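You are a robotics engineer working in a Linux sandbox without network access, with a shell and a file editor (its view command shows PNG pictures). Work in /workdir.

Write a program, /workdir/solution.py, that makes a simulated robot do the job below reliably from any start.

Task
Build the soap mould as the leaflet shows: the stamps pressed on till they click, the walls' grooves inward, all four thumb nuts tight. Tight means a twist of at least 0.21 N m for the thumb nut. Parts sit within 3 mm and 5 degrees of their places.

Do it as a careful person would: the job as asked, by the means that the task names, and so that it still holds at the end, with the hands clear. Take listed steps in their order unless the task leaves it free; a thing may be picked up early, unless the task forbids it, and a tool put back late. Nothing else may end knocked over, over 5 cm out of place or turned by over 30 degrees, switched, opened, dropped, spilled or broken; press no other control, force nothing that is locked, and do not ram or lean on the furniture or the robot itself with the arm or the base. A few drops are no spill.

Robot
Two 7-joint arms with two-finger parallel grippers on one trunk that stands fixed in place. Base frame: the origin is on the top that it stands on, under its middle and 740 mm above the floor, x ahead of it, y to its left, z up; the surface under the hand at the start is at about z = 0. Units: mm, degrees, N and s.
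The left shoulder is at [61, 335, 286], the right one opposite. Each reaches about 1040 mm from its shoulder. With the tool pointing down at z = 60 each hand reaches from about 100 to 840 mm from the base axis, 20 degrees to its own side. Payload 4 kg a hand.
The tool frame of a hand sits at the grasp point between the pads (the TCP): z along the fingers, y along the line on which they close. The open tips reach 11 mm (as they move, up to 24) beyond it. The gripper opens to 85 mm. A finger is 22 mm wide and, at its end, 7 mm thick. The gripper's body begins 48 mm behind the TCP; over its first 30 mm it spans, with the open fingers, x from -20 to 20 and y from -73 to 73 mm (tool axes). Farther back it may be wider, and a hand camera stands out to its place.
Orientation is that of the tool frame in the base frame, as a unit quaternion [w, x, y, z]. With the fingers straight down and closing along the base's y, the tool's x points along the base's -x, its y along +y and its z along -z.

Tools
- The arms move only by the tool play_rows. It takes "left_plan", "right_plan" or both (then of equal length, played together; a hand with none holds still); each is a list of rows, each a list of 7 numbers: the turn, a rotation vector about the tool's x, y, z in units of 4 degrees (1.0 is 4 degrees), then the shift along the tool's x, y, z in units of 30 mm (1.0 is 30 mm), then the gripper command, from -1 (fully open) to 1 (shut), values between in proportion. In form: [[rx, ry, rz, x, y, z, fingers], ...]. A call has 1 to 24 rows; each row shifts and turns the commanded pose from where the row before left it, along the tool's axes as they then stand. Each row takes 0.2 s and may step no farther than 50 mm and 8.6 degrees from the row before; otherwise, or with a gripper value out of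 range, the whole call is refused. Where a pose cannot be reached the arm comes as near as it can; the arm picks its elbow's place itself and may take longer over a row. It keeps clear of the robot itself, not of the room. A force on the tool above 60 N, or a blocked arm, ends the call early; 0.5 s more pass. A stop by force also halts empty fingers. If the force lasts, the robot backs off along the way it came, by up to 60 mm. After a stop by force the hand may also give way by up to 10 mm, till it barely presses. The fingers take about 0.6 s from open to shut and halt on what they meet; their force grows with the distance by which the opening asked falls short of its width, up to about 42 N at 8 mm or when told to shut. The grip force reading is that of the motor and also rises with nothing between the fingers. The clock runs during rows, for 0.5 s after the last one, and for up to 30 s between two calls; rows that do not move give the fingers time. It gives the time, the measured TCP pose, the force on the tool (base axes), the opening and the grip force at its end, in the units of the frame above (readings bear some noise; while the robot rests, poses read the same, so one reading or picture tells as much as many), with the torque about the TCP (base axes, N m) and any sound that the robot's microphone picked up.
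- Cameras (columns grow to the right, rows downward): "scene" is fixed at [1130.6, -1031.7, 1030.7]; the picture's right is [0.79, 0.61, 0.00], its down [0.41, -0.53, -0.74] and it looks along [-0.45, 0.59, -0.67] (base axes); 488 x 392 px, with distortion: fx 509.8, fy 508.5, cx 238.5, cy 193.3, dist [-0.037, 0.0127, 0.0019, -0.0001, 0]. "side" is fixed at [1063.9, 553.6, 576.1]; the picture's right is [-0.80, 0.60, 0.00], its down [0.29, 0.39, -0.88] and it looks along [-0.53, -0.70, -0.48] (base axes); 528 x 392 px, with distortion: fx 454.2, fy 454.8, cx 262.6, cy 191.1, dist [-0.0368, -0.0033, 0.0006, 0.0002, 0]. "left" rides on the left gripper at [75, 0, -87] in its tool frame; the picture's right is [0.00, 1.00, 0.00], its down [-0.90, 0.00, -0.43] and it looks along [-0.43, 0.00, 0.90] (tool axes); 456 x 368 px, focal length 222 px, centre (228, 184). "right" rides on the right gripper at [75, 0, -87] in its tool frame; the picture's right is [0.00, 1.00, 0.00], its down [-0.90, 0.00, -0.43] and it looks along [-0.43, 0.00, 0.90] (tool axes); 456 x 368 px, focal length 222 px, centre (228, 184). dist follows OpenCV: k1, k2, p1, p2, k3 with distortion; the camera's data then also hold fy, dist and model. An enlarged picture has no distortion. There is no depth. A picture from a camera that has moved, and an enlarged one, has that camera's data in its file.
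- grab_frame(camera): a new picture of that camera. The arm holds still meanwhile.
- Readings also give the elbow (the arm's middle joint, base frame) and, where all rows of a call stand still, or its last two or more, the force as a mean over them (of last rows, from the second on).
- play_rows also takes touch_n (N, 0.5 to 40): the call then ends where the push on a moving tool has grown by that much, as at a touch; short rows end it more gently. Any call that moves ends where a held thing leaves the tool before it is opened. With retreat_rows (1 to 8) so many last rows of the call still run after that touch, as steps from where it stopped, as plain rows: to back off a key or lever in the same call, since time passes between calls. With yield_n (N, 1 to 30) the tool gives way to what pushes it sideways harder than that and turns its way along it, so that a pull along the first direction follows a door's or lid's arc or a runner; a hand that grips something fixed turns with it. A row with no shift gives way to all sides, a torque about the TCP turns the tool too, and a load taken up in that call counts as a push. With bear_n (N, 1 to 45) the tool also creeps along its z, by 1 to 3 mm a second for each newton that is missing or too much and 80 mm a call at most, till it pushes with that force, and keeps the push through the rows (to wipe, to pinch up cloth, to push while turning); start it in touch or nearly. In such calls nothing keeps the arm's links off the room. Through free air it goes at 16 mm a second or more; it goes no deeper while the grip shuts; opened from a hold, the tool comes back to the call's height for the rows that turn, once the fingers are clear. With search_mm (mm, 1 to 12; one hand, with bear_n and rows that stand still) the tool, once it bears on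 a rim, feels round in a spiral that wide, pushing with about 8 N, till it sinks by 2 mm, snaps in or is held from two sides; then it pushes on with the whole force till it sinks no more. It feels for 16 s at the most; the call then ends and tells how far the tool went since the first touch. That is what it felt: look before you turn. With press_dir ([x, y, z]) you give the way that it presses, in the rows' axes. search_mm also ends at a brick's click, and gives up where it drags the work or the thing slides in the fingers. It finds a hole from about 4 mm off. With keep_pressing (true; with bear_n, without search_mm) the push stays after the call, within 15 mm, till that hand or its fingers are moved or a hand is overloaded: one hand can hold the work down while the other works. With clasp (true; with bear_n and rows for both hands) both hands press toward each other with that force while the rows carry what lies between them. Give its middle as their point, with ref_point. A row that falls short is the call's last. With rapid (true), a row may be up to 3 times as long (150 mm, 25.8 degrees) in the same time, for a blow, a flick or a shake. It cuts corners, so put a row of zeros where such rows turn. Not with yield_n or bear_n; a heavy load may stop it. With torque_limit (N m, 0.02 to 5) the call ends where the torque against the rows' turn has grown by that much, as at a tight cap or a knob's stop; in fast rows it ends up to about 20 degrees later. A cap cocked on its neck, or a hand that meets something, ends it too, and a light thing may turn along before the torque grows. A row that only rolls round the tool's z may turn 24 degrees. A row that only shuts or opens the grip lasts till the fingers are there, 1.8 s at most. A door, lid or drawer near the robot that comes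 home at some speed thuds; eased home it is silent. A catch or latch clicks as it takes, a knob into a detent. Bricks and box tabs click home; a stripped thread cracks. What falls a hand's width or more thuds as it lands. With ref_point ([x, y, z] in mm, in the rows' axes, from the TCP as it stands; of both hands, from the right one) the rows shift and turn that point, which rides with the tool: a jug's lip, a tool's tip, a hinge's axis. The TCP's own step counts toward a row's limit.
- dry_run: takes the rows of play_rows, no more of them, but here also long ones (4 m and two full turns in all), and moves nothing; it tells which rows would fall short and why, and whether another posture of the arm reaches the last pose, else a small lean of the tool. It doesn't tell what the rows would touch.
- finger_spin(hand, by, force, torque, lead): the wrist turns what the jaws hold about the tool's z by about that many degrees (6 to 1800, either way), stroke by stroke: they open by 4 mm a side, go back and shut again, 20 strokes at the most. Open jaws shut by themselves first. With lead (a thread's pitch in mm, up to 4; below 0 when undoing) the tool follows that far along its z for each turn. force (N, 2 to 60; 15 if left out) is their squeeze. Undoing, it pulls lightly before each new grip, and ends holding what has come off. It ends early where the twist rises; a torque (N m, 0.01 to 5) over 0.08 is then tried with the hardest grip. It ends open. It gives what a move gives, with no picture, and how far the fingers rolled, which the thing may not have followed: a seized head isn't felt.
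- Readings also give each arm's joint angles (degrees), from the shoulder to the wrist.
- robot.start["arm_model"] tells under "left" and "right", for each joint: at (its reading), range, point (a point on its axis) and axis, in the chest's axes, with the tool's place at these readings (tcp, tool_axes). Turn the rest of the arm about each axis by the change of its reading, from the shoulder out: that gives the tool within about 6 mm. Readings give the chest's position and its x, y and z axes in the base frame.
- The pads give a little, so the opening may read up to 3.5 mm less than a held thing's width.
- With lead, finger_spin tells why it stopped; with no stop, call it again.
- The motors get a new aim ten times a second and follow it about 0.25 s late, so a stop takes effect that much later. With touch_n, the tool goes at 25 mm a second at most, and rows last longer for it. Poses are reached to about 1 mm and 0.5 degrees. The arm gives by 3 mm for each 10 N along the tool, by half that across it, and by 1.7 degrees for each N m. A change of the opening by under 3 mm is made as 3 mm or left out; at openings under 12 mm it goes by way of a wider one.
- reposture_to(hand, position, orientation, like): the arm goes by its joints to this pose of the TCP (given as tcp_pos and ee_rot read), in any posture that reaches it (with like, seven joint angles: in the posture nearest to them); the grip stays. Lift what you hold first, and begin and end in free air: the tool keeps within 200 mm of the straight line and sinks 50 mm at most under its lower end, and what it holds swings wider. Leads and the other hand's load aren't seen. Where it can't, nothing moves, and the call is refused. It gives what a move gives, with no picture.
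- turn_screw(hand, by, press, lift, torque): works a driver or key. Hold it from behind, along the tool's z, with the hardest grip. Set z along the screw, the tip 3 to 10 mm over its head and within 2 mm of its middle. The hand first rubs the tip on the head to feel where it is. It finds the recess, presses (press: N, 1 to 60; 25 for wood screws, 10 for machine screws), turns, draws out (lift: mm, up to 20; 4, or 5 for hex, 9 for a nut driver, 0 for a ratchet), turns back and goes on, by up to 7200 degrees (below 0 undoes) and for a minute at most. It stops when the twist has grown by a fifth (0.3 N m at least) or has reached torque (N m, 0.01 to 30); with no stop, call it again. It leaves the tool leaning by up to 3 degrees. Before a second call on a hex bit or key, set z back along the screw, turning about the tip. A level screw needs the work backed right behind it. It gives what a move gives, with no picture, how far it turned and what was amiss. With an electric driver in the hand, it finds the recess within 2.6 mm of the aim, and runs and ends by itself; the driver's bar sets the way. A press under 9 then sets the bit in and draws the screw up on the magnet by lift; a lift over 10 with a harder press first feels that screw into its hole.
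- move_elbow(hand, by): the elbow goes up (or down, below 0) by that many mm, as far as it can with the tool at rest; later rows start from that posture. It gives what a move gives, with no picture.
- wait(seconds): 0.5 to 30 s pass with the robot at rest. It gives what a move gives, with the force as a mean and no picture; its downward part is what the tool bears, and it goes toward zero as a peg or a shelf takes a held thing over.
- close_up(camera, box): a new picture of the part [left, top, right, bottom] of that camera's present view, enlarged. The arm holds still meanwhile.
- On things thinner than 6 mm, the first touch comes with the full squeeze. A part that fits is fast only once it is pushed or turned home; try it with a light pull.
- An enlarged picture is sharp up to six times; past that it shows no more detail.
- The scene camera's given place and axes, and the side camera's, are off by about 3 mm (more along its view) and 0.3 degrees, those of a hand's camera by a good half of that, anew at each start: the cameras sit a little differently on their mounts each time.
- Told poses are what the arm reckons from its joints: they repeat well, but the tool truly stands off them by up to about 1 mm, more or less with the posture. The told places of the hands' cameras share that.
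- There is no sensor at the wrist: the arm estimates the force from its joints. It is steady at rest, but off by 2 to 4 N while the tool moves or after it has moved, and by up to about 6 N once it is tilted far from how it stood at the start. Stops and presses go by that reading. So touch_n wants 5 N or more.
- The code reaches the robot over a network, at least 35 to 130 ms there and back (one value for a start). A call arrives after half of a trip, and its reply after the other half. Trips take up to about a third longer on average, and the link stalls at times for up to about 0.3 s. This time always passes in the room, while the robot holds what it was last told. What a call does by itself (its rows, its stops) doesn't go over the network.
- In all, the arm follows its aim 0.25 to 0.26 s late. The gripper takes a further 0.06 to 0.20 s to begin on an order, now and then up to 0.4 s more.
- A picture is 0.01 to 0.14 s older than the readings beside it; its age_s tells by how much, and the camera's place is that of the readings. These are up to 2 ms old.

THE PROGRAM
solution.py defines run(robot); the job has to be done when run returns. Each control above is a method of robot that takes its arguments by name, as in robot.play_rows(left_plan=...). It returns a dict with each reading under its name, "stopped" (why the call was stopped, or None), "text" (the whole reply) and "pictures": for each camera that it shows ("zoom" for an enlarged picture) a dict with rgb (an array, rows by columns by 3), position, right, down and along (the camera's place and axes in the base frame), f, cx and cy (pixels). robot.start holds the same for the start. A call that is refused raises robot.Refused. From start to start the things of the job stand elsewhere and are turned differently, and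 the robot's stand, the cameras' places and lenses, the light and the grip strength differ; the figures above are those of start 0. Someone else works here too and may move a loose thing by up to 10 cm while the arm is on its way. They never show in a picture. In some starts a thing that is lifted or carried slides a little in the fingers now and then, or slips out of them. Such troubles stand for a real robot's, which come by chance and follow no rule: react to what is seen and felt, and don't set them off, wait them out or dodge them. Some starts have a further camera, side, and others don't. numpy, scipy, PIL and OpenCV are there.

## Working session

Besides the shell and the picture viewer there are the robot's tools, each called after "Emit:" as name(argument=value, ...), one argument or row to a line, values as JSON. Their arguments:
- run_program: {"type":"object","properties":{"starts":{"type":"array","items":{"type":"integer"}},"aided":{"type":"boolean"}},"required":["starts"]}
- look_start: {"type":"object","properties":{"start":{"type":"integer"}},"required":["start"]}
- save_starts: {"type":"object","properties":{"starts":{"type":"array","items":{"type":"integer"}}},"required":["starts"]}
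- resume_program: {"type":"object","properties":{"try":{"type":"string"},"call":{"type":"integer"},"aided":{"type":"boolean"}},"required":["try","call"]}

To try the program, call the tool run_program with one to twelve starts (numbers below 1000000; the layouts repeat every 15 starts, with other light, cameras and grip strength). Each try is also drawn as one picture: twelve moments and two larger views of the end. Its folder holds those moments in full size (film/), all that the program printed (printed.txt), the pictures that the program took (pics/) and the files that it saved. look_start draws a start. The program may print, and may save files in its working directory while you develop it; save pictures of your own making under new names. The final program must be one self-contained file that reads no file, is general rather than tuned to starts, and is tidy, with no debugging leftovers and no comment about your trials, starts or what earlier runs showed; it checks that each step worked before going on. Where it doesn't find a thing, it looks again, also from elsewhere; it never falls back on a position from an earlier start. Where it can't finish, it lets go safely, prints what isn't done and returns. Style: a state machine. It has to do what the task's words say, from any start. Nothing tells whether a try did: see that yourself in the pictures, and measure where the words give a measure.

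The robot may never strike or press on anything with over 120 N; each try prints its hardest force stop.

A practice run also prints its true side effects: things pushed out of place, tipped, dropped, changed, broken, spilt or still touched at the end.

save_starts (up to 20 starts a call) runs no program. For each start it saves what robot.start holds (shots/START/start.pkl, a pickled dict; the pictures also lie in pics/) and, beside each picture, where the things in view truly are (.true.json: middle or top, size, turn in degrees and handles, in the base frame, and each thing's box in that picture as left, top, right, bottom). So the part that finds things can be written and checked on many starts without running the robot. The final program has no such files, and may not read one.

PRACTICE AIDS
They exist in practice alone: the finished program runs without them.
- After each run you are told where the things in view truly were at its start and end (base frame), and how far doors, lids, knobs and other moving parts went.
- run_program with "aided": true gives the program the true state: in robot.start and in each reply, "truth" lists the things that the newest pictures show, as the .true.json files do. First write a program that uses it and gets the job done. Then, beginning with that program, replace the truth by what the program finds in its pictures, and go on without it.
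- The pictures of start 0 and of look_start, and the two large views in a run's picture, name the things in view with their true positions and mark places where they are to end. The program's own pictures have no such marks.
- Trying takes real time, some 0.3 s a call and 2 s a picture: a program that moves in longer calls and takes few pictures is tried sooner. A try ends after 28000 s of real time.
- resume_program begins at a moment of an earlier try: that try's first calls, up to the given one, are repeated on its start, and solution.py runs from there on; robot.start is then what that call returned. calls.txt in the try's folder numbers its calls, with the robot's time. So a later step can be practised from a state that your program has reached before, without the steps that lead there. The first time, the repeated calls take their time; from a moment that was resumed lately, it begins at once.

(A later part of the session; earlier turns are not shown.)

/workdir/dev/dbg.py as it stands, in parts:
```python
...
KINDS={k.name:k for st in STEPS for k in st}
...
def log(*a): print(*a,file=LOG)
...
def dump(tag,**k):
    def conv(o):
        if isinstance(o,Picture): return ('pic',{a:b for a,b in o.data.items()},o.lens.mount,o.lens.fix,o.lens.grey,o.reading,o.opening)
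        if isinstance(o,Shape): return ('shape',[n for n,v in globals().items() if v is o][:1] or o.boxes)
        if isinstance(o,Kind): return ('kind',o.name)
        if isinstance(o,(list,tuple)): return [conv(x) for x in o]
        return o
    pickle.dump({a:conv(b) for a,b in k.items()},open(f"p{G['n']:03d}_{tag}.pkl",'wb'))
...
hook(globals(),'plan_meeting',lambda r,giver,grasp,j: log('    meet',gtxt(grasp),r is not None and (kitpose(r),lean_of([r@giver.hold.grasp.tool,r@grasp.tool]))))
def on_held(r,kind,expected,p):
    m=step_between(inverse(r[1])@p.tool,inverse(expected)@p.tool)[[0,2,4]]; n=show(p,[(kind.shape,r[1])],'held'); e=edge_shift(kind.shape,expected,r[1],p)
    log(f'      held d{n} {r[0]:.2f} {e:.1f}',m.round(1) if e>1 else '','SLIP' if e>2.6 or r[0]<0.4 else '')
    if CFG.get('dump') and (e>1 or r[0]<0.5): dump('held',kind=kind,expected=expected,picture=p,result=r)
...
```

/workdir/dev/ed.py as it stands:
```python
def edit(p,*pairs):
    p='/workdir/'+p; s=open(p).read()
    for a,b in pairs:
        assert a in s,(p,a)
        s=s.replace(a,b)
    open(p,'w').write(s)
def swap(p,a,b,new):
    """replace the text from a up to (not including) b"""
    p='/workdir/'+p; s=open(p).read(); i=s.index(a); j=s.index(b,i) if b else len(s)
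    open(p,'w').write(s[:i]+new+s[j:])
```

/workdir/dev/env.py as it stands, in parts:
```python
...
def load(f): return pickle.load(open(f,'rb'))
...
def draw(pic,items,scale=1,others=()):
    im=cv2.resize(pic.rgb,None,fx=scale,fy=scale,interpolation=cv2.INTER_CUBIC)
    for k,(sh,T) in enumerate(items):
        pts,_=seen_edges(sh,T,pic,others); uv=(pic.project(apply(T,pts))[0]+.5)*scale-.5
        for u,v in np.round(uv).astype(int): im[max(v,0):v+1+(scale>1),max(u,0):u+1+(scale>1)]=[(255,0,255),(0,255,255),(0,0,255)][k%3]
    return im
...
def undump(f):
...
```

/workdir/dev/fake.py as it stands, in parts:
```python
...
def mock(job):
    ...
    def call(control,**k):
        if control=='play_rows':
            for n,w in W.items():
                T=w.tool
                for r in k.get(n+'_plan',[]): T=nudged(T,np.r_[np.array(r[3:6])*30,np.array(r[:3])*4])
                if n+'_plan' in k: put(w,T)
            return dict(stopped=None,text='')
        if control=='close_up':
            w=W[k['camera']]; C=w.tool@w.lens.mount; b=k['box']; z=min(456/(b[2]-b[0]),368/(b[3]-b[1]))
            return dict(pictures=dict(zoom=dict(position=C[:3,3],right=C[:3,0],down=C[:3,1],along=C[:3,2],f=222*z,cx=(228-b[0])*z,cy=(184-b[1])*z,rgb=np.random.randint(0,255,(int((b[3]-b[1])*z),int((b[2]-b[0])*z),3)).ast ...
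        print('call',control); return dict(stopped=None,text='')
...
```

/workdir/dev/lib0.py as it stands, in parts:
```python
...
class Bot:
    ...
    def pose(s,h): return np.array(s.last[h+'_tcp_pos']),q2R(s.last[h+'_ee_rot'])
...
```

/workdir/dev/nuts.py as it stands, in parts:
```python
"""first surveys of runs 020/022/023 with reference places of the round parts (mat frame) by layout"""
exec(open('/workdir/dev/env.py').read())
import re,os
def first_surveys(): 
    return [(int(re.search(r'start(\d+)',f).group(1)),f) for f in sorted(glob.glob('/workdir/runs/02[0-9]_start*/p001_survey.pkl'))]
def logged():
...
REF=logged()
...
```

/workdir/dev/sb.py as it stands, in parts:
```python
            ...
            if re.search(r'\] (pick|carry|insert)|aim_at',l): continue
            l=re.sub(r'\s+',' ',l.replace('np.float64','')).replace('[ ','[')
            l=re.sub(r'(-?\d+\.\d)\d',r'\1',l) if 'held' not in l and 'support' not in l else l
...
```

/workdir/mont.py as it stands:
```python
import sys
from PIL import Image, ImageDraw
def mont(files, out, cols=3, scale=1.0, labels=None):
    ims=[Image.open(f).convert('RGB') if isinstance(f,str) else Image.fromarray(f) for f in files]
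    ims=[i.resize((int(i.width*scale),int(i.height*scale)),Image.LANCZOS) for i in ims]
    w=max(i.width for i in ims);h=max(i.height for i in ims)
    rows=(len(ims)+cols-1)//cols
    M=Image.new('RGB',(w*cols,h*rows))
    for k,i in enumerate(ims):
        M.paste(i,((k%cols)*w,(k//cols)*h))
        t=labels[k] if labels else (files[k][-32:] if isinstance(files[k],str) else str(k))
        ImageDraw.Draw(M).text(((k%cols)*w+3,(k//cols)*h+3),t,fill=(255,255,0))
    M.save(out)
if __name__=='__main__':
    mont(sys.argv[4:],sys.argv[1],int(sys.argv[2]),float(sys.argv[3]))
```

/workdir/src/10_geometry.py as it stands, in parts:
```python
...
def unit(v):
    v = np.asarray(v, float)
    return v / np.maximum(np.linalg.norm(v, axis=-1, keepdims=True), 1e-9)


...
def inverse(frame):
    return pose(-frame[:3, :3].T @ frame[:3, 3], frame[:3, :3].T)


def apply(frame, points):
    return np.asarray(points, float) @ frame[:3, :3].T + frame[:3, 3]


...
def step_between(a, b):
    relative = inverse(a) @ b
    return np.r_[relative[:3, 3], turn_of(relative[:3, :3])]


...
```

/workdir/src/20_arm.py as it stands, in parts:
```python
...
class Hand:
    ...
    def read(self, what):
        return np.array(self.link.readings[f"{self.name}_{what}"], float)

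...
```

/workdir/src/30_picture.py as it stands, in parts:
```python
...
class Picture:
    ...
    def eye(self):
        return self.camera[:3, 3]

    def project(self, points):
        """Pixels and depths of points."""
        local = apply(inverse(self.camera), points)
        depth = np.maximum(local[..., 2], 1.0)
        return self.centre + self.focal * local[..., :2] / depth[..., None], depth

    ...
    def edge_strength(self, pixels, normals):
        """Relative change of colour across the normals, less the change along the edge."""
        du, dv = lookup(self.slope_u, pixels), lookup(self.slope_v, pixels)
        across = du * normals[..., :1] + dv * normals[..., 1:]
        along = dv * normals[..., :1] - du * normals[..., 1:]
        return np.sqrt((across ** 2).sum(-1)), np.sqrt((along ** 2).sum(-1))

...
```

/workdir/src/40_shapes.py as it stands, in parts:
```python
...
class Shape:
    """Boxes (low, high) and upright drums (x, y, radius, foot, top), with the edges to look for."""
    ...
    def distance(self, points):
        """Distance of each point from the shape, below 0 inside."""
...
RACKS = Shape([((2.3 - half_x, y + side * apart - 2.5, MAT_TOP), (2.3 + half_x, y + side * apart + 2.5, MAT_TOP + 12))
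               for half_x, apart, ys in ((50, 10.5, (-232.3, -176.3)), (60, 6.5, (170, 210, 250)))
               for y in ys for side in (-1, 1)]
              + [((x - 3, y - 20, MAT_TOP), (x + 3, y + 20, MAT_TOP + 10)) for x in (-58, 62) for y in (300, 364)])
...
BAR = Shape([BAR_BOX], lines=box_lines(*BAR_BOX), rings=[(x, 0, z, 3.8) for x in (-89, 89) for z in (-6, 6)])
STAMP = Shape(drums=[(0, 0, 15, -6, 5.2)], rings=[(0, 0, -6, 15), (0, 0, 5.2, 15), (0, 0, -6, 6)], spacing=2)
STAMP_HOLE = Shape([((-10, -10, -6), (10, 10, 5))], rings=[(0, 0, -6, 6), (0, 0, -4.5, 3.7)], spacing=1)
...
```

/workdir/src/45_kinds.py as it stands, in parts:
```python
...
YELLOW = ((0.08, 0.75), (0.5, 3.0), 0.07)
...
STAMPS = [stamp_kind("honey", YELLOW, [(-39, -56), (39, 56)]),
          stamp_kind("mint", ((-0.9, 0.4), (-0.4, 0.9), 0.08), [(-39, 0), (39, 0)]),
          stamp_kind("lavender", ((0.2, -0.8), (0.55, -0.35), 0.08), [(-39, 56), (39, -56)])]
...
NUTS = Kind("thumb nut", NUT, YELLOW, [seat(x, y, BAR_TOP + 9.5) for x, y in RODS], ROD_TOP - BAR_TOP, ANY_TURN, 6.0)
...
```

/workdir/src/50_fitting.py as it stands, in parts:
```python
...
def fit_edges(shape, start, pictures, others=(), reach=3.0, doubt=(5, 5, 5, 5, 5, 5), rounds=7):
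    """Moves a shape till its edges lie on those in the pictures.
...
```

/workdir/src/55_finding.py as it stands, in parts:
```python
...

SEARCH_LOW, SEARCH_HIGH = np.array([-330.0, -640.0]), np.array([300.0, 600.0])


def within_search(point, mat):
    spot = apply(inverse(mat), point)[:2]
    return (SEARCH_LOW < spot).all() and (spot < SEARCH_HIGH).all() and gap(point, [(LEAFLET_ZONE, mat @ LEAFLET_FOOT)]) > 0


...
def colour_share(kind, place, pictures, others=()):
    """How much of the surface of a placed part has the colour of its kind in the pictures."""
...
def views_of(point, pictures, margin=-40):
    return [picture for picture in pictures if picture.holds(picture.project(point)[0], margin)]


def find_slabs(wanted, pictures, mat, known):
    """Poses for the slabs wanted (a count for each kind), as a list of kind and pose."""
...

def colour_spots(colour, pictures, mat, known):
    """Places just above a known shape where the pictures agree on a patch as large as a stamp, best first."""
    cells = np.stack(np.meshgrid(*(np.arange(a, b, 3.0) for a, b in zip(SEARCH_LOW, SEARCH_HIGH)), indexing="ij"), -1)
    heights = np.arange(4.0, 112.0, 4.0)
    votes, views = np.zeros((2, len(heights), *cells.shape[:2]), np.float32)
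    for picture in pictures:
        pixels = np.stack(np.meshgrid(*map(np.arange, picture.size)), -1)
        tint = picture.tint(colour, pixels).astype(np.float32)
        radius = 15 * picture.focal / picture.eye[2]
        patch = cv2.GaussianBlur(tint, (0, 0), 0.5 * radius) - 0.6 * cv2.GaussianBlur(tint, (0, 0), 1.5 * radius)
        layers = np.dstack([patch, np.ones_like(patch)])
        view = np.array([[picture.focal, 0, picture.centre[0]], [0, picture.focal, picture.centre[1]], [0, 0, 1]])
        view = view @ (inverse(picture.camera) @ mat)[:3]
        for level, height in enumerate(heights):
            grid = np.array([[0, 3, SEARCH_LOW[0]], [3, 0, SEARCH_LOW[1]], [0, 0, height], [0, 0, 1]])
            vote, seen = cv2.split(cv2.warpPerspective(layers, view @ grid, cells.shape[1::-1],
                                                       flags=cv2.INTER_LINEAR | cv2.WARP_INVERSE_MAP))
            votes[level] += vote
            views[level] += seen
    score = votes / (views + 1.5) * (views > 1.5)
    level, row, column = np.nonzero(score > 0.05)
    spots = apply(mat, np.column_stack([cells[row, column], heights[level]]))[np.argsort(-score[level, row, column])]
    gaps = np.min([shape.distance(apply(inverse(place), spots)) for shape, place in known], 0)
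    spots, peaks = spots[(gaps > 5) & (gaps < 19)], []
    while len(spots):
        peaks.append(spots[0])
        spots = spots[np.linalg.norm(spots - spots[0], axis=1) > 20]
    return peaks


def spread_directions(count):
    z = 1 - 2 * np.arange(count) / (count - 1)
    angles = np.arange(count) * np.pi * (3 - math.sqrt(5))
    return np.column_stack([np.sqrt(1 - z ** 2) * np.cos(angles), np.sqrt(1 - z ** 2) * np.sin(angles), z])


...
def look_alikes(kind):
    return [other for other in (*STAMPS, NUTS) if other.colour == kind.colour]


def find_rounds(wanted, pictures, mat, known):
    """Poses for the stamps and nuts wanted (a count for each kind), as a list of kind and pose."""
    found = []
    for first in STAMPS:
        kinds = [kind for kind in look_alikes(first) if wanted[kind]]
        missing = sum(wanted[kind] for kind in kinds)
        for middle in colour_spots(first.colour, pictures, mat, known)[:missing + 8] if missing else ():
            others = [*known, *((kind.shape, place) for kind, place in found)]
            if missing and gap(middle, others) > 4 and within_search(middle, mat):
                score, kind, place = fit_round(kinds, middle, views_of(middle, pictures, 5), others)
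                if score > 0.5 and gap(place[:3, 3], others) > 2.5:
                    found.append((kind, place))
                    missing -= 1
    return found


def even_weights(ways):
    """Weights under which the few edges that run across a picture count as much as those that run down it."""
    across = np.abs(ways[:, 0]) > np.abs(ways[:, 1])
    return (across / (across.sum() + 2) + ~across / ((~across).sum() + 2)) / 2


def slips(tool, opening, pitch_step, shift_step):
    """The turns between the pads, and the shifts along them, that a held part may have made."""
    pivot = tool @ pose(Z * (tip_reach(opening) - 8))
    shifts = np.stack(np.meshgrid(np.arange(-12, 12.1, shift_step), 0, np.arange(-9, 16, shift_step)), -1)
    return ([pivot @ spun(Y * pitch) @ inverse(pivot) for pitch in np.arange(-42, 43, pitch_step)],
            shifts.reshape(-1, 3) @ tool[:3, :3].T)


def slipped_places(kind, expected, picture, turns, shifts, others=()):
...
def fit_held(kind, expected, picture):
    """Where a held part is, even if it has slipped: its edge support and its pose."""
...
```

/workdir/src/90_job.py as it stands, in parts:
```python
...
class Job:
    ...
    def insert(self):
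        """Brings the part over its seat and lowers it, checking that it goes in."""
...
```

View /workdir/v/a.png

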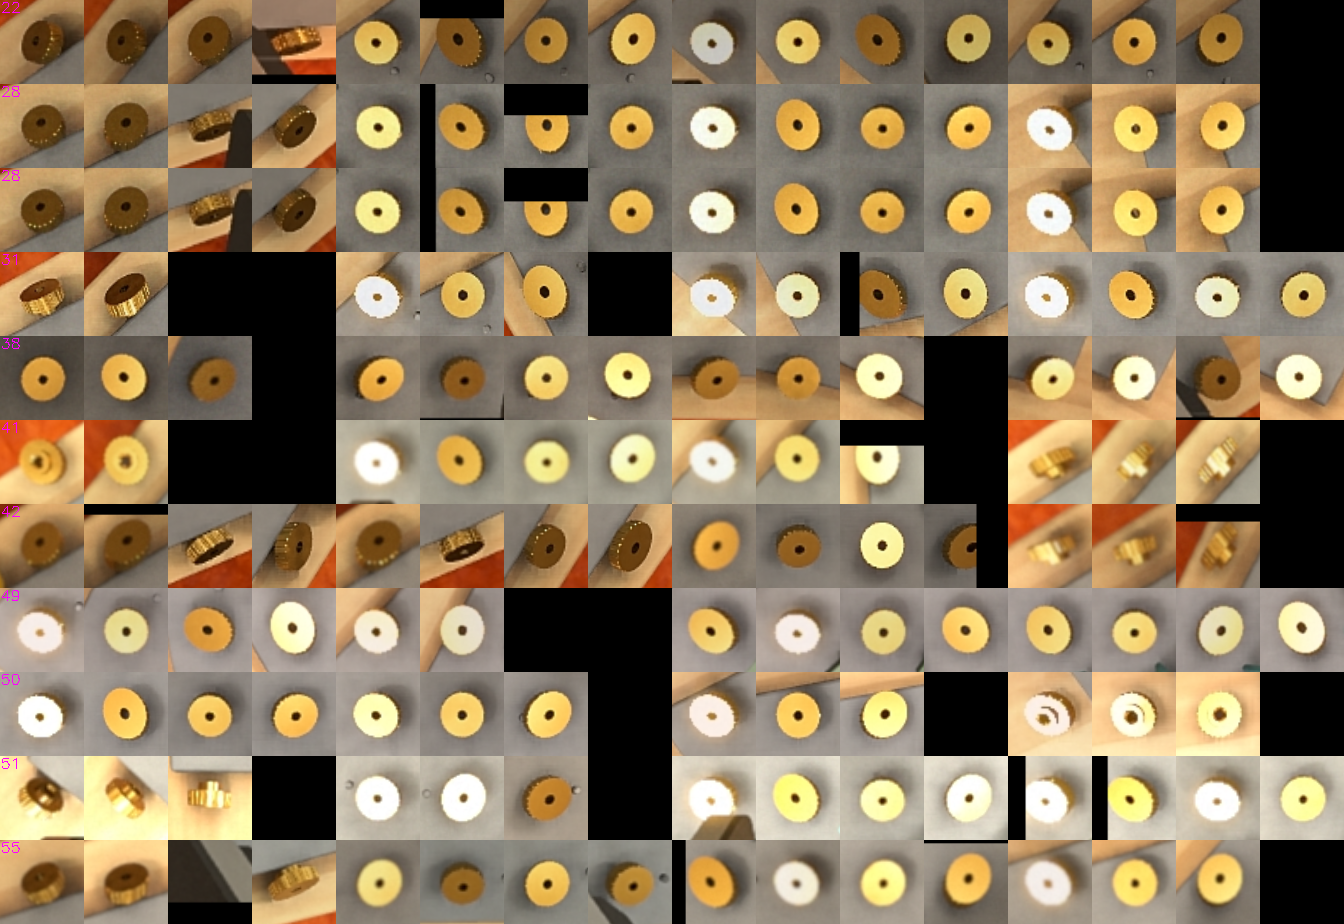

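```bash
cd /workdir && cat >> dev/nuts.py <<'E'
def with_slabs(f):
    d=undump(f); known=[tuple(x) for x in d['known']]
    if not any(s is RACKS for s,_ in known): known.insert(2,(RACKS,d['mat']))
    d['wanted']={k:v for k,v in d['wanted']}; c=f.replace('_survey.pkl','_slabs.pk')
    if not os.path.exists(c): pickle.dump([(k.name,T) for k,T in find_slabs(d['wanted'],d['pictures'],d['mat'],known)],open(c,'wb'))
    d['known']=known+[(KINDS[k].shape,T) for k,T in load(c)]; return d
LATER=[(int(k.split('start')[1][:2]),f'/workdir/runs/{k}_survey.pkl') for k in '022_start31/p152 022_start31/p170 022_start31/p189 022_start38/p149 022_start38/p182 022_start40/p172 022_start40/p202 022_start41/p132 022_start41/p173 022_start41/p214 023_start51/p139 023_start51/p143 023_start53/p156 023_start53/p162'.split()]
ALL=[x for x in first_surveys() if '021_' not in x[1]]+LATER
E
cat > /tmp/t6.py <<'E'
exec(open('/workdir/dev/nuts.py').read())
for s,f in ALL[int(sys.argv[1])::2]: with_slabs(f)
E
(timeout 570 python3 -u /tmp/t6.py 0 & timeout 570 python3 -u /tmp/t6.py 1; wait); ls runs/*/*_slabs.pk | wc -l
```

```text
50
```

```bash
cd /workdir && cat > /tmp/t7.py <<'E'
exec(open('/workdir/dev/nuts.py').read())
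def contrast(picture,radius,sc=0.2):
    logs=(40*np.log(picture.rgb.astype(np.float32)+20)).astype(np.uint8)
    off=(logs.astype(np.float32)-cv2.medianBlur(logs,int(2.2*radius)*2+1))/40
    d=np.hypot(0.6*off.mean(2),np.linalg.norm(np.diff(off,axis=2),axis=2))
    return 1-np.exp(-(d/sc)**2)
def spots(mode,pictures,mat,known):
    cells = np.stack(np.meshgrid(*(np.arange(a, b, 3.0) for a, b in zip(SEARCH_LOW, SEARCH_HIGH)), indexing="ij"), -1)
    heights = np.arange(4.0, 112.0, 4.0)
    votes, views = np.zeros((2, len(heights), *cells.shape[:2]), np.float32)
    for picture in pictures:
        pixels = np.stack(np.meshgrid(*map(np.arange, picture.size)), -1)
        radius = 15 * picture.focal / picture.eye[2]
        tint = picture.tint(YELLOW, pixels).astype(np.float32)
        if mode==1: tint=contrast(picture,radius)
        if mode==2: tint=0.5*tint+0.5*contrast(picture,radius)
        if mode==3: tint=np.maximum(tint,contrast(picture,radius)*picture.tint(((-0.08,-0.1),(0.5,3),0.07),pixels)).astype(np.float32)
        if mode==4: tint=(contrast(picture,radius)*picture.tint(((-0.08,-0.1),(0.5,3),0.07),pixels)).astype(np.float32)
        patch = cv2.GaussianBlur(tint, (0, 0), 0.5 * radius) - (0.6 if mode==0 else 1.0) * cv2.GaussianBlur(tint, (0, 0), 1.5 * radius)
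        layers = np.dstack([patch, np.ones_like(patch)])
        view = np.array([[picture.focal, 0, picture.centre[0]], [0, picture.focal, picture.centre[1]], [0, 0, 1]])
        view = view @ (inverse(picture.camera) @ mat)[:3]
        for level, height in enumerate(heights):
            grid = np.array([[0, 3, SEARCH_LOW[0]], [3, 0, SEARCH_LOW[1]], [0, 0, height], [0, 0, 1]])
            vote, seen = cv2.split(cv2.warpPerspective(layers, view @ grid, cells.shape[1::-1], flags=cv2.INTER_LINEAR | cv2.WARP_INVERSE_MAP))
            votes[level] += vote
            views[level] += seen
    score = votes / (views + 1.5) * (views > 1.5)
    level, row, column = np.nonzero(score > 0.05)
    sc=-np.sort(-score[level,row,column])
    spots = apply(mat, np.column_stack([cells[row, column], heights[level]]))[np.argsort(-score[level, row, column])]
    gaps = np.min([shape.distance(apply(inverse(place), spots)) for shape, place in known], 0)
    k=(gaps > 3) & (gaps < 19); spots, sc, peaks = spots[k], sc[k], []
    while len(spots) and len(peaks)<40:
        if within_search(spots[0],mat): peaks.append((sc[0],spots[0]))
        k=np.linalg.norm((spots - spots[0])*(1,1,0.5), axis=1) > 24; spots,sc=spots[k],sc[k]
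    return peaks
if __name__=='__main__':
  modes=[int(c) for c in sys.argv[2]]
  for s,f in ALL[int(sys.argv[1])::2]:
    if s not in (51,55,50,41,31,38,42,49,40,26,39,53): continue
    d=with_slabs(f); mat=d['mat']; out=[]
    refs=[p for n,p,_ in REF[s%15] if n[0]=='t' or n[0]=='h' and d['wanted'][STAMPS[0]]]
    for mode in modes:
        P=spots(mode,d['pictures'],mat,d['known']); L=apply(inverse(mat),[p for _,p in P])
        D=np.linalg.norm((L[:,None]-refs)*(1,1,0.5),axis=-1); ranks=np.where(D.min(0)<10,D.argmin(0),99)
        out.append(f"m{mode} extra {ranks.max()-len(refs)+1:2d} off {D.min(0).clip(0,10).max():.0f}")
    print(f[14:-11],' | '.join(out))
E
(timeout 570 python3 -u /tmp/t7.py 0 01234 & timeout 570 python3 -u /tmp/t7.py 1 01234; wait) | sort
```

```text
020_start26/p001 m0 extra  0 off 5 | m1 extra 10 off 6 | m2 extra  0 off 4 | m3 extra  0 off 6 | m4 extra  1 off 6
022_start31/p001 m0 extra  1 off 7 | m1 extra  6 off 6 | m2 extra  1 off 5 | m3 extra 11 off 6 | m4 extra 11 off 6
022_start31/p152 m0 extra  7 off 5 | m1 extra  5 off 6 | m2 extra  2 off 3 | m3 extra 96 off 10 | m4 extra 96 off 10
022_start31/p170 m0 extra  7 off 5 | m1 extra  4 off 5 | m2 extra  2 off 5 | m3 extra 11 off 10 | m4 extra 11 off 10
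022_start31/p189 m0 extra 11 off 9 | m1 extra  7 off 7 | m2 extra  2 off 5 | m3 extra 96 off 10 | m4 extra 96 off 10
022_start38/p001 m0 extra  3 off 5 | m1 extra  5 off 3 | m2 extra  0 off 5 | m3 extra  2 off 3 | m4 extra  2 off 3
022_start38/p149 m0 extra  6 off 5 | m1 extra  3 off 3 | m2 extra  2 off 5 | m3 extra  2 off 6 | m4 extra  1 off 6
022_start38/p182 m0 extra 96 off 10 | m1 extra  2 off 5 | m2 extra  3 off 6 | m3 extra  0 off 5 | m4 extra  0 off 5
022_start39/p001 m0 extra  0 off 9 | m1 extra 31 off 9 | m2 extra  0 off 9 | m3 extra 28 off 10 | m4 extra 94 off 10
022_start40/p001 m0 extra  1 off 3 | m1 extra  1 off 5 | m2 extra  1 off 3 | m3 extra  0 off 5 | m4 extra  0 off 5
022_start40/p172 m0 extra  2 off 4 | m1 extra  2 off 9 | m2 extra  2 off 4 | m3 extra  0 off 3 | m4 extra  0 off 3
022_start40/p202 m0 extra  8 off 7 | m1 extra  1 off 9 | m2 extra  2 off 7 | m3 extra  1 off 7 | m4 extra  1 off 7
022_start41/p001 m0 extra 94 off 10 | m1 extra 94 off 10 | m2 extra  3 off 7 | m3 extra  7 off 6 | m4 extra 17 off 8
022_start41/p132 m0 extra  2 off 6 | m1 extra 14 off 9 | m2 extra  2 off 4 | m3 extra  1 off 5 | m4 extra  3 off 7
022_start41/p173 m0 extra 96 off 10 | m1 extra 96 off 10 | m2 extra  2 off 7 | m3 extra  4 off 9 | m4 extra  6 off 9
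022_start41/p214 m0 extra  3 off 4 | m1 extra 11 off 6 | m2 extra  2 off 4 | m3 extra  0 off 5 | m4 extra  2 off 5
022_start42/p001 m0 extra  0 off 7 | m1 extra 12 off 5 | m2 extra  0 off 6 | m3 extra  3 off 6 | m4 extra  3 off 6
023_start49/p001 m0 extra 94 off 10 | m1 extra  3 off 6 | m2 extra  1 off 7 | m3 extra  6 off 6 | m4 extra  6 off 6
023_start50/p001 m0 extra  3 off 9 | m1 extra  7 off 6 | m2 extra  2 off 9 | m3 extra  3 off 6 | m4 extra  3 off 6
023_start51/p001 m0 extra 94 off 10 | m1 extra 94 off 10 | m2 extra 94 off 10 | m3 extra  2 off 10 | m4 extra  3 off 10
023_start51/p139 m0 extra  7 off 6 | m1 extra  0 off 5 | m2 extra  2 off 4 | m3 extra  0 off 5 | m4 extra  0 off 5
023_start51/p143 m0 extra  8 off 6 | m1 extra  3 off 9 | m2 extra  2 off 7 | m3 extra  1 off 9 | m4 extra  1 off 9
023_start53/p001 m0 extra  0 off 3 | m1 extra  4 off 5 | m2 extra  0 off 3 | m3 extra  0 off 5 | m4 extra  0 off 5
023_start53/p156 m0 extra  8 off 3 | m1 extra  1 off 3 | m2 extra  3 off 2 | m3 extra  5 off 3 | m4 extra  5 off 3
023_start53/p162 m0 extra  5 off 3 | m1 extra  0 off 4 | m2 extra  2 off 4 | m3 extra  0 off 4 | m4 extra  0 off 4
023_start55/p001 m0 extra  2 off 4 | m1 extra 94 off 10 | m2 extra  1 off 6 | m3 extra 94 off 10 | m4 extra 94 off 10
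```

View /workdir/runs/023_start51/film.png

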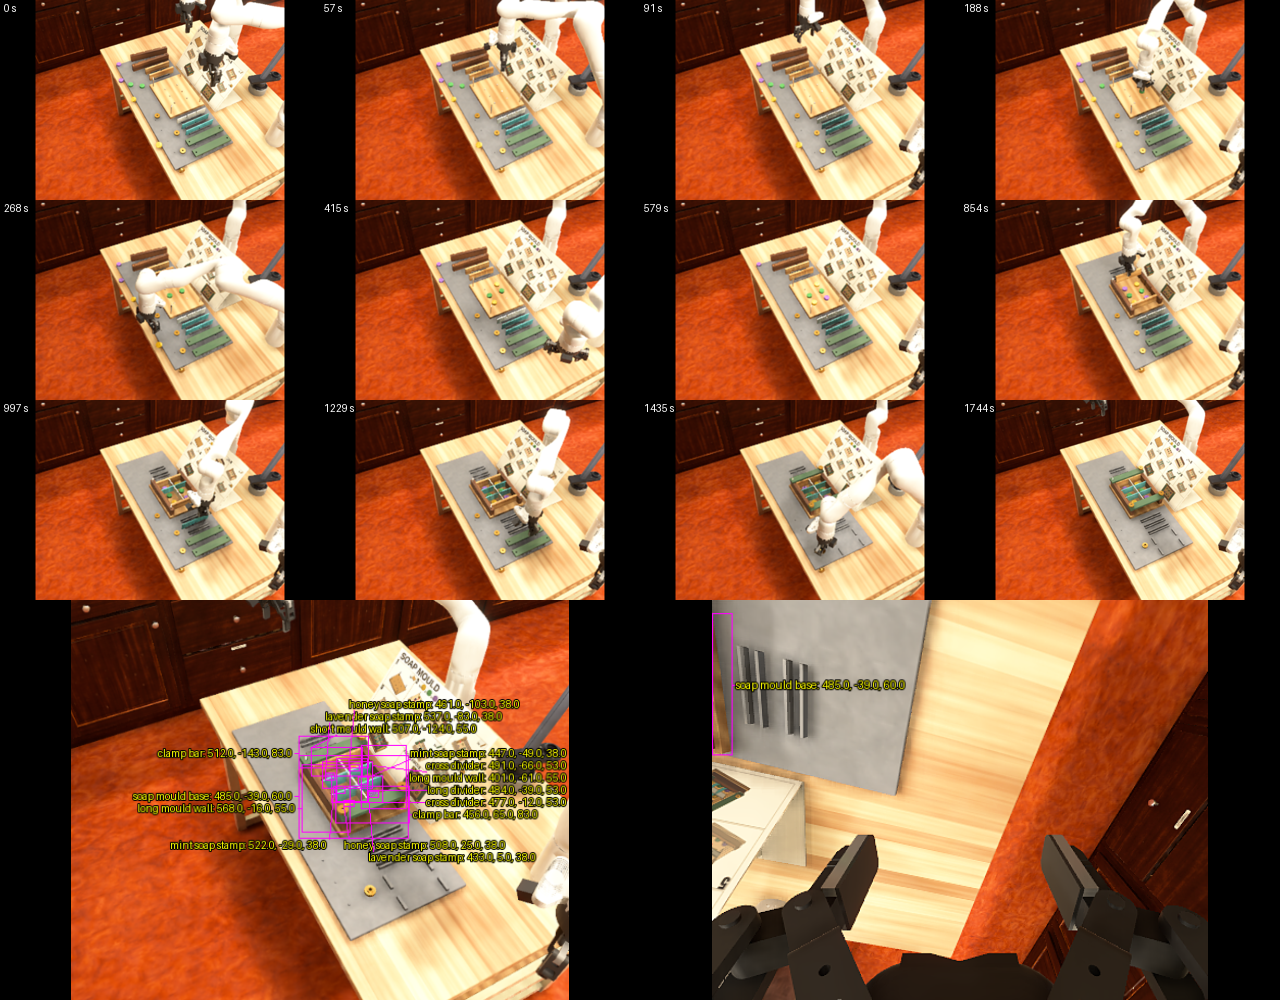

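```bash
cd /workdir && python3 - <<'E'
from dev.ed import *
swap('src/55_finding.py','def colour_spots','def spread_directions','''def round_spots(colour, pictures, mat, known):
    """Places just above a known shape where the pictures agree on a patch as large as a stamp, best first.

    Brass glares white from some sides, so standing out from the ground counts as much as having the colour.
    """
    cells = np.stack(np.meshgrid(*(np.arange(a, b, 3.0) for a, b in zip(SEARCH_LOW, SEARCH_HIGH)), indexing="ij"), -1)
    heights = np.arange(4.0, 112.0, 4.0)
    votes, views = np.zeros((2, len(heights), *cells.shape[:2]), np.float32)
    for picture in pictures:
        pixels = np.stack(np.meshgrid(*map(np.arange, picture.size)), -1)
        radius = 15 * picture.focal / picture.eye[2]
        marks = (picture.tint(colour, pixels) + picture.contrast(2.2 * radius)).astype(np.float32) / 2
        patch = cv2.GaussianBlur(marks, (0, 0), 0.5 * radius) - cv2.GaussianBlur(marks, (0, 0), 1.5 * radius)
        layers = np.dstack([patch, np.ones_like(patch)])
        view = np.array([[picture.focal, 0, picture.centre[0]], [0, picture.focal, picture.centre[1]], [0, 0, 1]])
        view = view @ (inverse(picture.camera) @ mat)[:3]
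        for level, height in enumerate(heights):
            grid = np.array([[0, 3, SEARCH_LOW[0]], [3, 0, SEARCH_LOW[1]], [0, 0, height], [0, 0, 1]])
            vote, seen = cv2.split(cv2.warpPerspective(layers, view @ grid, cells.shape[1::-1],
                                                       flags=cv2.INTER_LINEAR | cv2.WARP_INVERSE_MAP))
            votes[level] += vote
            views[level] += seen
    score = votes / (views + 1.5) * (views > 1.5)
    level, row, column = np.nonzero(score > 0.035)
    spots = apply(mat, np.column_stack([cells[row, column], heights[level]]))[np.argsort(-score[level, row, column])]
    gaps = np.min([shape.distance(apply(inverse(place), spots)) for shape, place in known], 0)
    spots = spots[(gaps > 3) & (gaps < 19)]
    while len(spots):
        if within_search(spots[0], mat):
            yield spots[0]
        spots = spots[np.linalg.norm((spots - spots[0]) * (1, 1, 0.5), axis=1) > 22]


''')
swap('src/55_finding.py','def find_rounds','def even_weights','''def find_rounds(wanted, pictures, mat, known):
    """Poses for the stamps and nuts wanted (a count for each kind), as a list of kind and pose."""
    found = []
    for first in reversed(STAMPS):
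        kinds = [kind for kind in look_alikes(first) if wanted[kind]]
        count, fits = sum(wanted[kind] for kind in kinds), []
        others = [*known, *((kind.shape, place) for kind, place in found)]
        for middle in itertools.islice(round_spots(first.colour, pictures, mat, others), count + 12):
            views = views_of(middle, pictures, 5)
            fit = fit_round(kinds, middle, views, others)
            if 0.3 < fit[0] < SURE_FIT:
                fit = max(fit, fit_round(kinds, fit[2][:3, 3], views, others), key=lambda entry: entry[0])
            if colour_share(*fit[1:], views, others) > (0.08 if NUTS in kinds else 0.25):
                fits = distinct([*fits, fit], count)
            if sum(score > SURE_FIT for score, _, _ in fits) == count:
                break
        found += [(kind, place) for score, kind, place in fits if score > 0.45]
    return found


def distinct(fits, count):
    """The best so many of the fits (score, kind and pose) that are not of the same thing."""
    kept = []
    for fit in sorted(fits, key=lambda fit: -fit[0]):
        if all(np.linalg.norm(fit[2][:3, 3] - other[2][:3, 3]) > 12 for other in kept):
            kept.append(fit)
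    return kept[:count]


''')
edit('src/55_finding.py',("np.array([300.0, 600.0])\n","np.array([300.0, 600.0])\nSURE_FIT = 0.62\n"),("others), count + 12):","others), count and count + 12):"))
E
cat > dev/a7.py <<'E'
"""a7.py HALF [starts]: find_rounds on all saved surveys"""
exec(open('/workdir/dev/nuts.py').read())
_fr=fit_round; SC=[]
def fit_round(*a,**k):
    r=_fr(*a,**k); SC.append((r,a[2],a[3])); return r
ALL+=[(51,f'/workdir/runs/023_start51/p{n}_survey.pkl') for n in (204,206,215)]
only=[int(a) for a in sys.argv[2:]]
for s,f in [x for x in ALL if not only or x[0] in only][int(sys.argv[1])::2]:
    d=with_slabs(f); mat=d['mat']; t0=time.time(); SC.clear()
    R=find_rounds(d['wanted'],d['pictures'],mat,d['known']); L=[apply(inverse(mat),T[:3,3]) for _,T in R]
    sc=lambda T:[(round(r[0],2),round(colour_share(r[1],T,v,o),2)) for r,v,o in SC if r[2] is T][0]
    refs=[(n,p) for n,p,_ in REF[s%15] if n[0]=='t' or d['wanted'][STAMPS[0]]]
    bad=[(k.name[:5],p.round().tolist(),*sc(T)) for (k,T),p in zip(R,L) if not any(np.linalg.norm(p-q)<6 and (n[0]==k.name[0] or {n[0],k.name[0]}=={'t','h'}) for n,q in refs)]
    miss=[(n[0],q.round().tolist()) for n,q in refs if not any(np.linalg.norm(p-q)<6 for p in L)] if len(refs)==sum(v for k,v in d['wanted'].items() if k.is_round) else len(R)
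    false=max([r[0] for r,v,o in SC if min(np.linalg.norm(apply(inverse(mat),r[2][:3,3])-q) for _,q in refs)>12],default=0)
    print(f[14:-11],str((bad or '',miss or '',min([sc(T)[0] for _,T in R],default=0),min([sc(T)[1] for _,T in R],default=0),round(false,2))).replace('np.float64','').replace("'', ",''),len(SC),round(time.time()-t0))
E
(timeout 575 python3 -u dev/a7.py 0 & timeout 575 python3 -u dev/a7.py 1; wait) > /tmp/o1; sort /tmp/o1
```

```text
Traceback (most recent call last):
Traceback (most recent call last):
  File "/workdir/dev/a7.py", line 10, in <module>
    R=find_rounds(d['wanted'],d['pictures'],mat,d['known']); L=[apply(inverse(mat),T[:3,3]) for _,T in R]
  File "/workdir/src/55_finding.py", line 316, in find_rounds
    for middle in itertools.islice(round_spots(first.colour, pictures, mat, others), count and count + 12):
                  ~~~~~~~~~~~~~~~~^^^^^^^^^^^^^^^^^^^^^^^^^^^^^^^^^^^^^^^^^^^^^^^^^^^^^^^^^^^^^^^^^^^^^^^^
  File "/workdir/src/55_finding.py", line 239, in round_spots
    marks = (picture.tint(colour, pixels) + picture.contrast(2.2 * radius)).astype(np.float32) / 2
                                            ^^^^^^^^^^^^^^^^
AttributeError: 'Picture' object has no attribute 'contrast'
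  File "/workdir/dev/a7.py", line 10, in <module>
    R=find_rounds(d['wanted'],d['pictures'],mat,d['known']); L=[apply(inverse(mat),T[:3,3]) for _,T in R]
  File "/workdir/src/55_finding.py", line 316, in find_rounds
    for middle in itertools.islice(round_spots(first.colour, pictures, mat, others), count and count + 12):
                  ~~~~~~~~~~~~~~~~^^^^^^^^^^^^^^^^^^^^^^^^^^^^^^^^^^^^^^^^^^^^^^^^^^^^^^^^^^^^^^^^^^^^^^^^
  File "/workdir/src/55_finding.py", line 239, in round_spots
    marks = (picture.tint(colour, pixels) + picture.contrast(2.2 * radius)).astype(np.float32) / 2
                                            ^^^^^^^^^^^^^^^^
AttributeError: 'Picture' object has no attribute 'contrast'
```

```bash
cd /workdir && cat >> src/30_picture.py <<'E'

    def contrast(self, radius):
        """How much (0 to 1) each pixel differs from most of those within the radius."""
        logs = (40 * np.log(self.rgb + np.float32(20))).astype(np.uint8)
        off = (logs.astype(np.float32) - cv2.medianBlur(logs, 2 * int(radius) + 1)) / 40
        return 1 - np.exp(-(off.mean(2) / 0.28) ** 2 - ((np.diff(off) / 0.2) ** 2).sum(2))
E
cat > /tmp/t8.py <<'E'
exec(open('/workdir/dev/env.py').read())
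rs=np.arange(1,16.1,0.2); zs=np.arange(2,7.6,0.2); acc=np.zeros((len(zs),len(rs))); n=0
ang=np.linspace(0,2*np.pi,60,endpoint=False); out=np.stack([np.cos(ang),np.sin(ang),0*ang],1)
for f in sorted(glob.glob('/workdir/runs/023_start*/p0[0-5]*_insp.pkl')):
    d=undump(f)
    if 'kinds' not in d or d['result'][1] is NUTS: continue
    T=d['result'][2]
    if T[2,2]<0.995: continue
    bottom=Shape(drums=[(0,0,15,-6,4)],rings=[(0,0,-6,15)],spacing=1)
    T=fit_edges(bottom,pose(T[:3,3]),d['pictures'],(),1,(2,2,2,.01,.01,.01)); n+=1
    if n<12: print(T[2,3].round(2),end=' ')
    for p in d['pictures']:
        P=rs[None,:,None,None]*out+zs[:,None,None,None]*Z
        uv=p.project(apply(T,P))[0]; nv=unit(p.project(apply(T,P+0.1*np.cross(Z,out)))[0]-uv)[...,::-1]*(1,-1)
        a,b=p.edge_strength(uv,nv); a=np.maximum(a-b,0); acc+=(a/(a+0.03)).mean(-1)
acc/=3*n
im=cv2.resize((acc/acc.max()*255).astype(np.uint8)[::-1],None,fx=14,fy=14,interpolation=0); cv2.imwrite('/workdir/v/a.png',cv2.applyColorMap(im,cv2.COLORMAP_JET))
from scipy.ndimage import maximum_filter
for i,j in zip(*np.nonzero((acc==maximum_filter(acc,3))&(acc>0.15))): print('\nr',rs[j].round(1),'z',zs[i].round(1),acc[i,j].round(2),end='')
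E
timeout 300 python3 -u /tmp/t8.py
```

```text
19.92 20.47 20.91 20.38 20.03 21.47 20.93 21.26 20.72 20.56 20.71 
r 4.4 z 2.0 0.18
r 4.8 z 2.2 0.18
r 4.6 z 2.6 0.18
r 15.0 z 4.8 0.79
r 2.8 z 5.4 0.49
r 11.6 z 5.6 0.21
r 3.0 z 6.0 0.52
r 6.2 z 6.2 0.27
r 11.8 z 6.2 0.21
r 14.2 z 6.6 0.62
r 2.0 z 6.8 0.53
r 11.0 z 6.8 0.21
r 7.0 z 7.0 0.22
r 6.8 z 7.4 0.22
```

View /workdir/v/a.png

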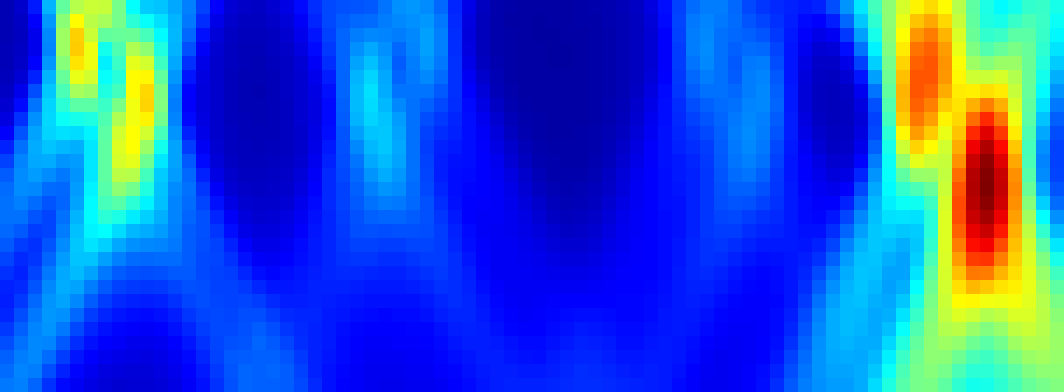

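```bash
cd /workdir && python3 - <<'E'
from dev.ed import *
edit('src/40_shapes.py',("STAMP = Shape(drums=[(0, 0, 15, -6, 5.2)], rings=[(0, 0, -6, 15), (0, 0, 5.2, 15), (0, 0, -6, 6)], spacing=2)",
"""STAMP = Shape(drums=[(0, 0, 15, -6, 4.8)], spacing=2,
              rings=[(0, 0, -6, 6), (0, 0, -6, 15), (0, 0, 4.8, 15), (0, 0, 6, 14.1), (0, 0, 6, 3)])"""))
E
cat > /tmp/t9.py <<'E'
exec(open('/workdir/dev/env.py').read())
OLD=dataclasses.replace(STAMPS[0],shape=Shape(drums=[(0, 0, 15, -6, 5.2)], rings=[(0, 0, -6, 15), (0, 0, 5.2, 15), (0, 0, -6, 6)], spacing=2))
ims=[]
for f in sorted(glob.glob('/workdir/runs/02[123]_start*/p*_held.pkl')):
    if load(f)['kind'][1][-5:]!='stamp': continue
    d=undump(f); p=d['picture']; o=[]
    for k in (OLD,d['kind']):
        s,T=fit_held(k,d['expected'],p); o.append((round(float(s),2),(inverse(p.tool)@T)[[0,2],3]-(inverse(p.tool)@d['expected'])[[0,2],3],step_between(inverse(T)@p.tool,inverse(d['expected'])@p.tool)[4].round(1)))
    print(f[14:-9],*[f"{a} {b} {c} |" for a,b,c in o])
    if 'start56' in f or abs(o[0][2]-o[1][2])>3: ims.append(cv2.resize(draw(p,[(STAMP,T)],2),(456,368),interpolation=cv2.INTER_AREA))
cv2.imwrite('/workdir/v/a.png',np.hstack(ims[:4])[...,::-1])
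E
timeout 300 python3 -u /tmp/t9.py | tail -40
```

```text
Traceback (most recent call last):
  File "/tmp/t9.py", line 8, in <module>
    s,T=fit_held(k,d['expected'],p); o.append((round(float(s),2),(inverse(p.tool)@T)[[0,2],3]-(inverse(p.tool)@d['expected'])[[0,2],3],step_between(inverse(T)@p.tool,inverse(d['expected'])@p.tool)[4].round(1)))
                   ~^^^^^^^^^^^^
KeyError: 'expected'
```

```bash
cd /workdir && sed -i "s/    if load(f)\['kind'\]/    if 'expected' not in load(f) or 'picture' not in load(f) or load(f)['kind']/" /tmp/t9.py; timeout 300 python3 -u /tmp/t9.py > /tmp/o1; wc -l /tmp/o1; grep 023_ /tmp/o1; grep -v 023_ /tmp/o1 | awk 'NR%8==0' | head -40
```

```text
10 /tmp/o1
023_start46/p026 0.94 [-0.34  2.2 ] -1.1 | 0.93 [0.28 1.01] 0.1 |
023_start50/p036 0.86 [-0.16  2.02] -0.3 | 0.84 [0.56 1.11] 1.3 |
023_start51/p037 0.88 [-2.41  4.38] 0.6 | 0.85 [-0.13  0.23] -0.3 |
023_start55/p026 0.93 [-2.37  5.54] 1.0 | 0.87 [0.08 1.18] -0.2 |
023_start55/p037 0.91 [-5.25  4.89] -18.3 | 0.9 [-0.04  0.06] -0.0 |
023_start56/p041 0.92 [-0.2   2.28] -0.2 | 0.93 [0.32 1.23] 0.6 |
023_start56/p042 0.85 [1.93 0.43] -26.7 | 0.87 [0.53 0.29] 0.5 |
023_start57/p007 0.91 [-2.72  4.67] 1.4 | 0.88 [-0.13  0.22] -0.3 |
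023_start58/p046 0.9 [-1.5   0.51] -0.3 | 0.88 [-1.28 -0.12] 0.1 |
023_start59/p029 0.93 [-1.97  5.05] 14.3 | 0.91 [0.02 0.07] -0.5 |
```

```bash
cd /workdir; (timeout 1500 python3 -u dev/a7.py 0 > /tmp/o1 2>&1 & timeout 1500 python3 -u dev/a7.py 1 > /tmp/o2 2>&1; wait) ; sort /tmp/o1 /tmp/o2
```

```text
Still running in the background as job /tmp/bash_jobs.1000/7ad843933293 (pid 4261).
```

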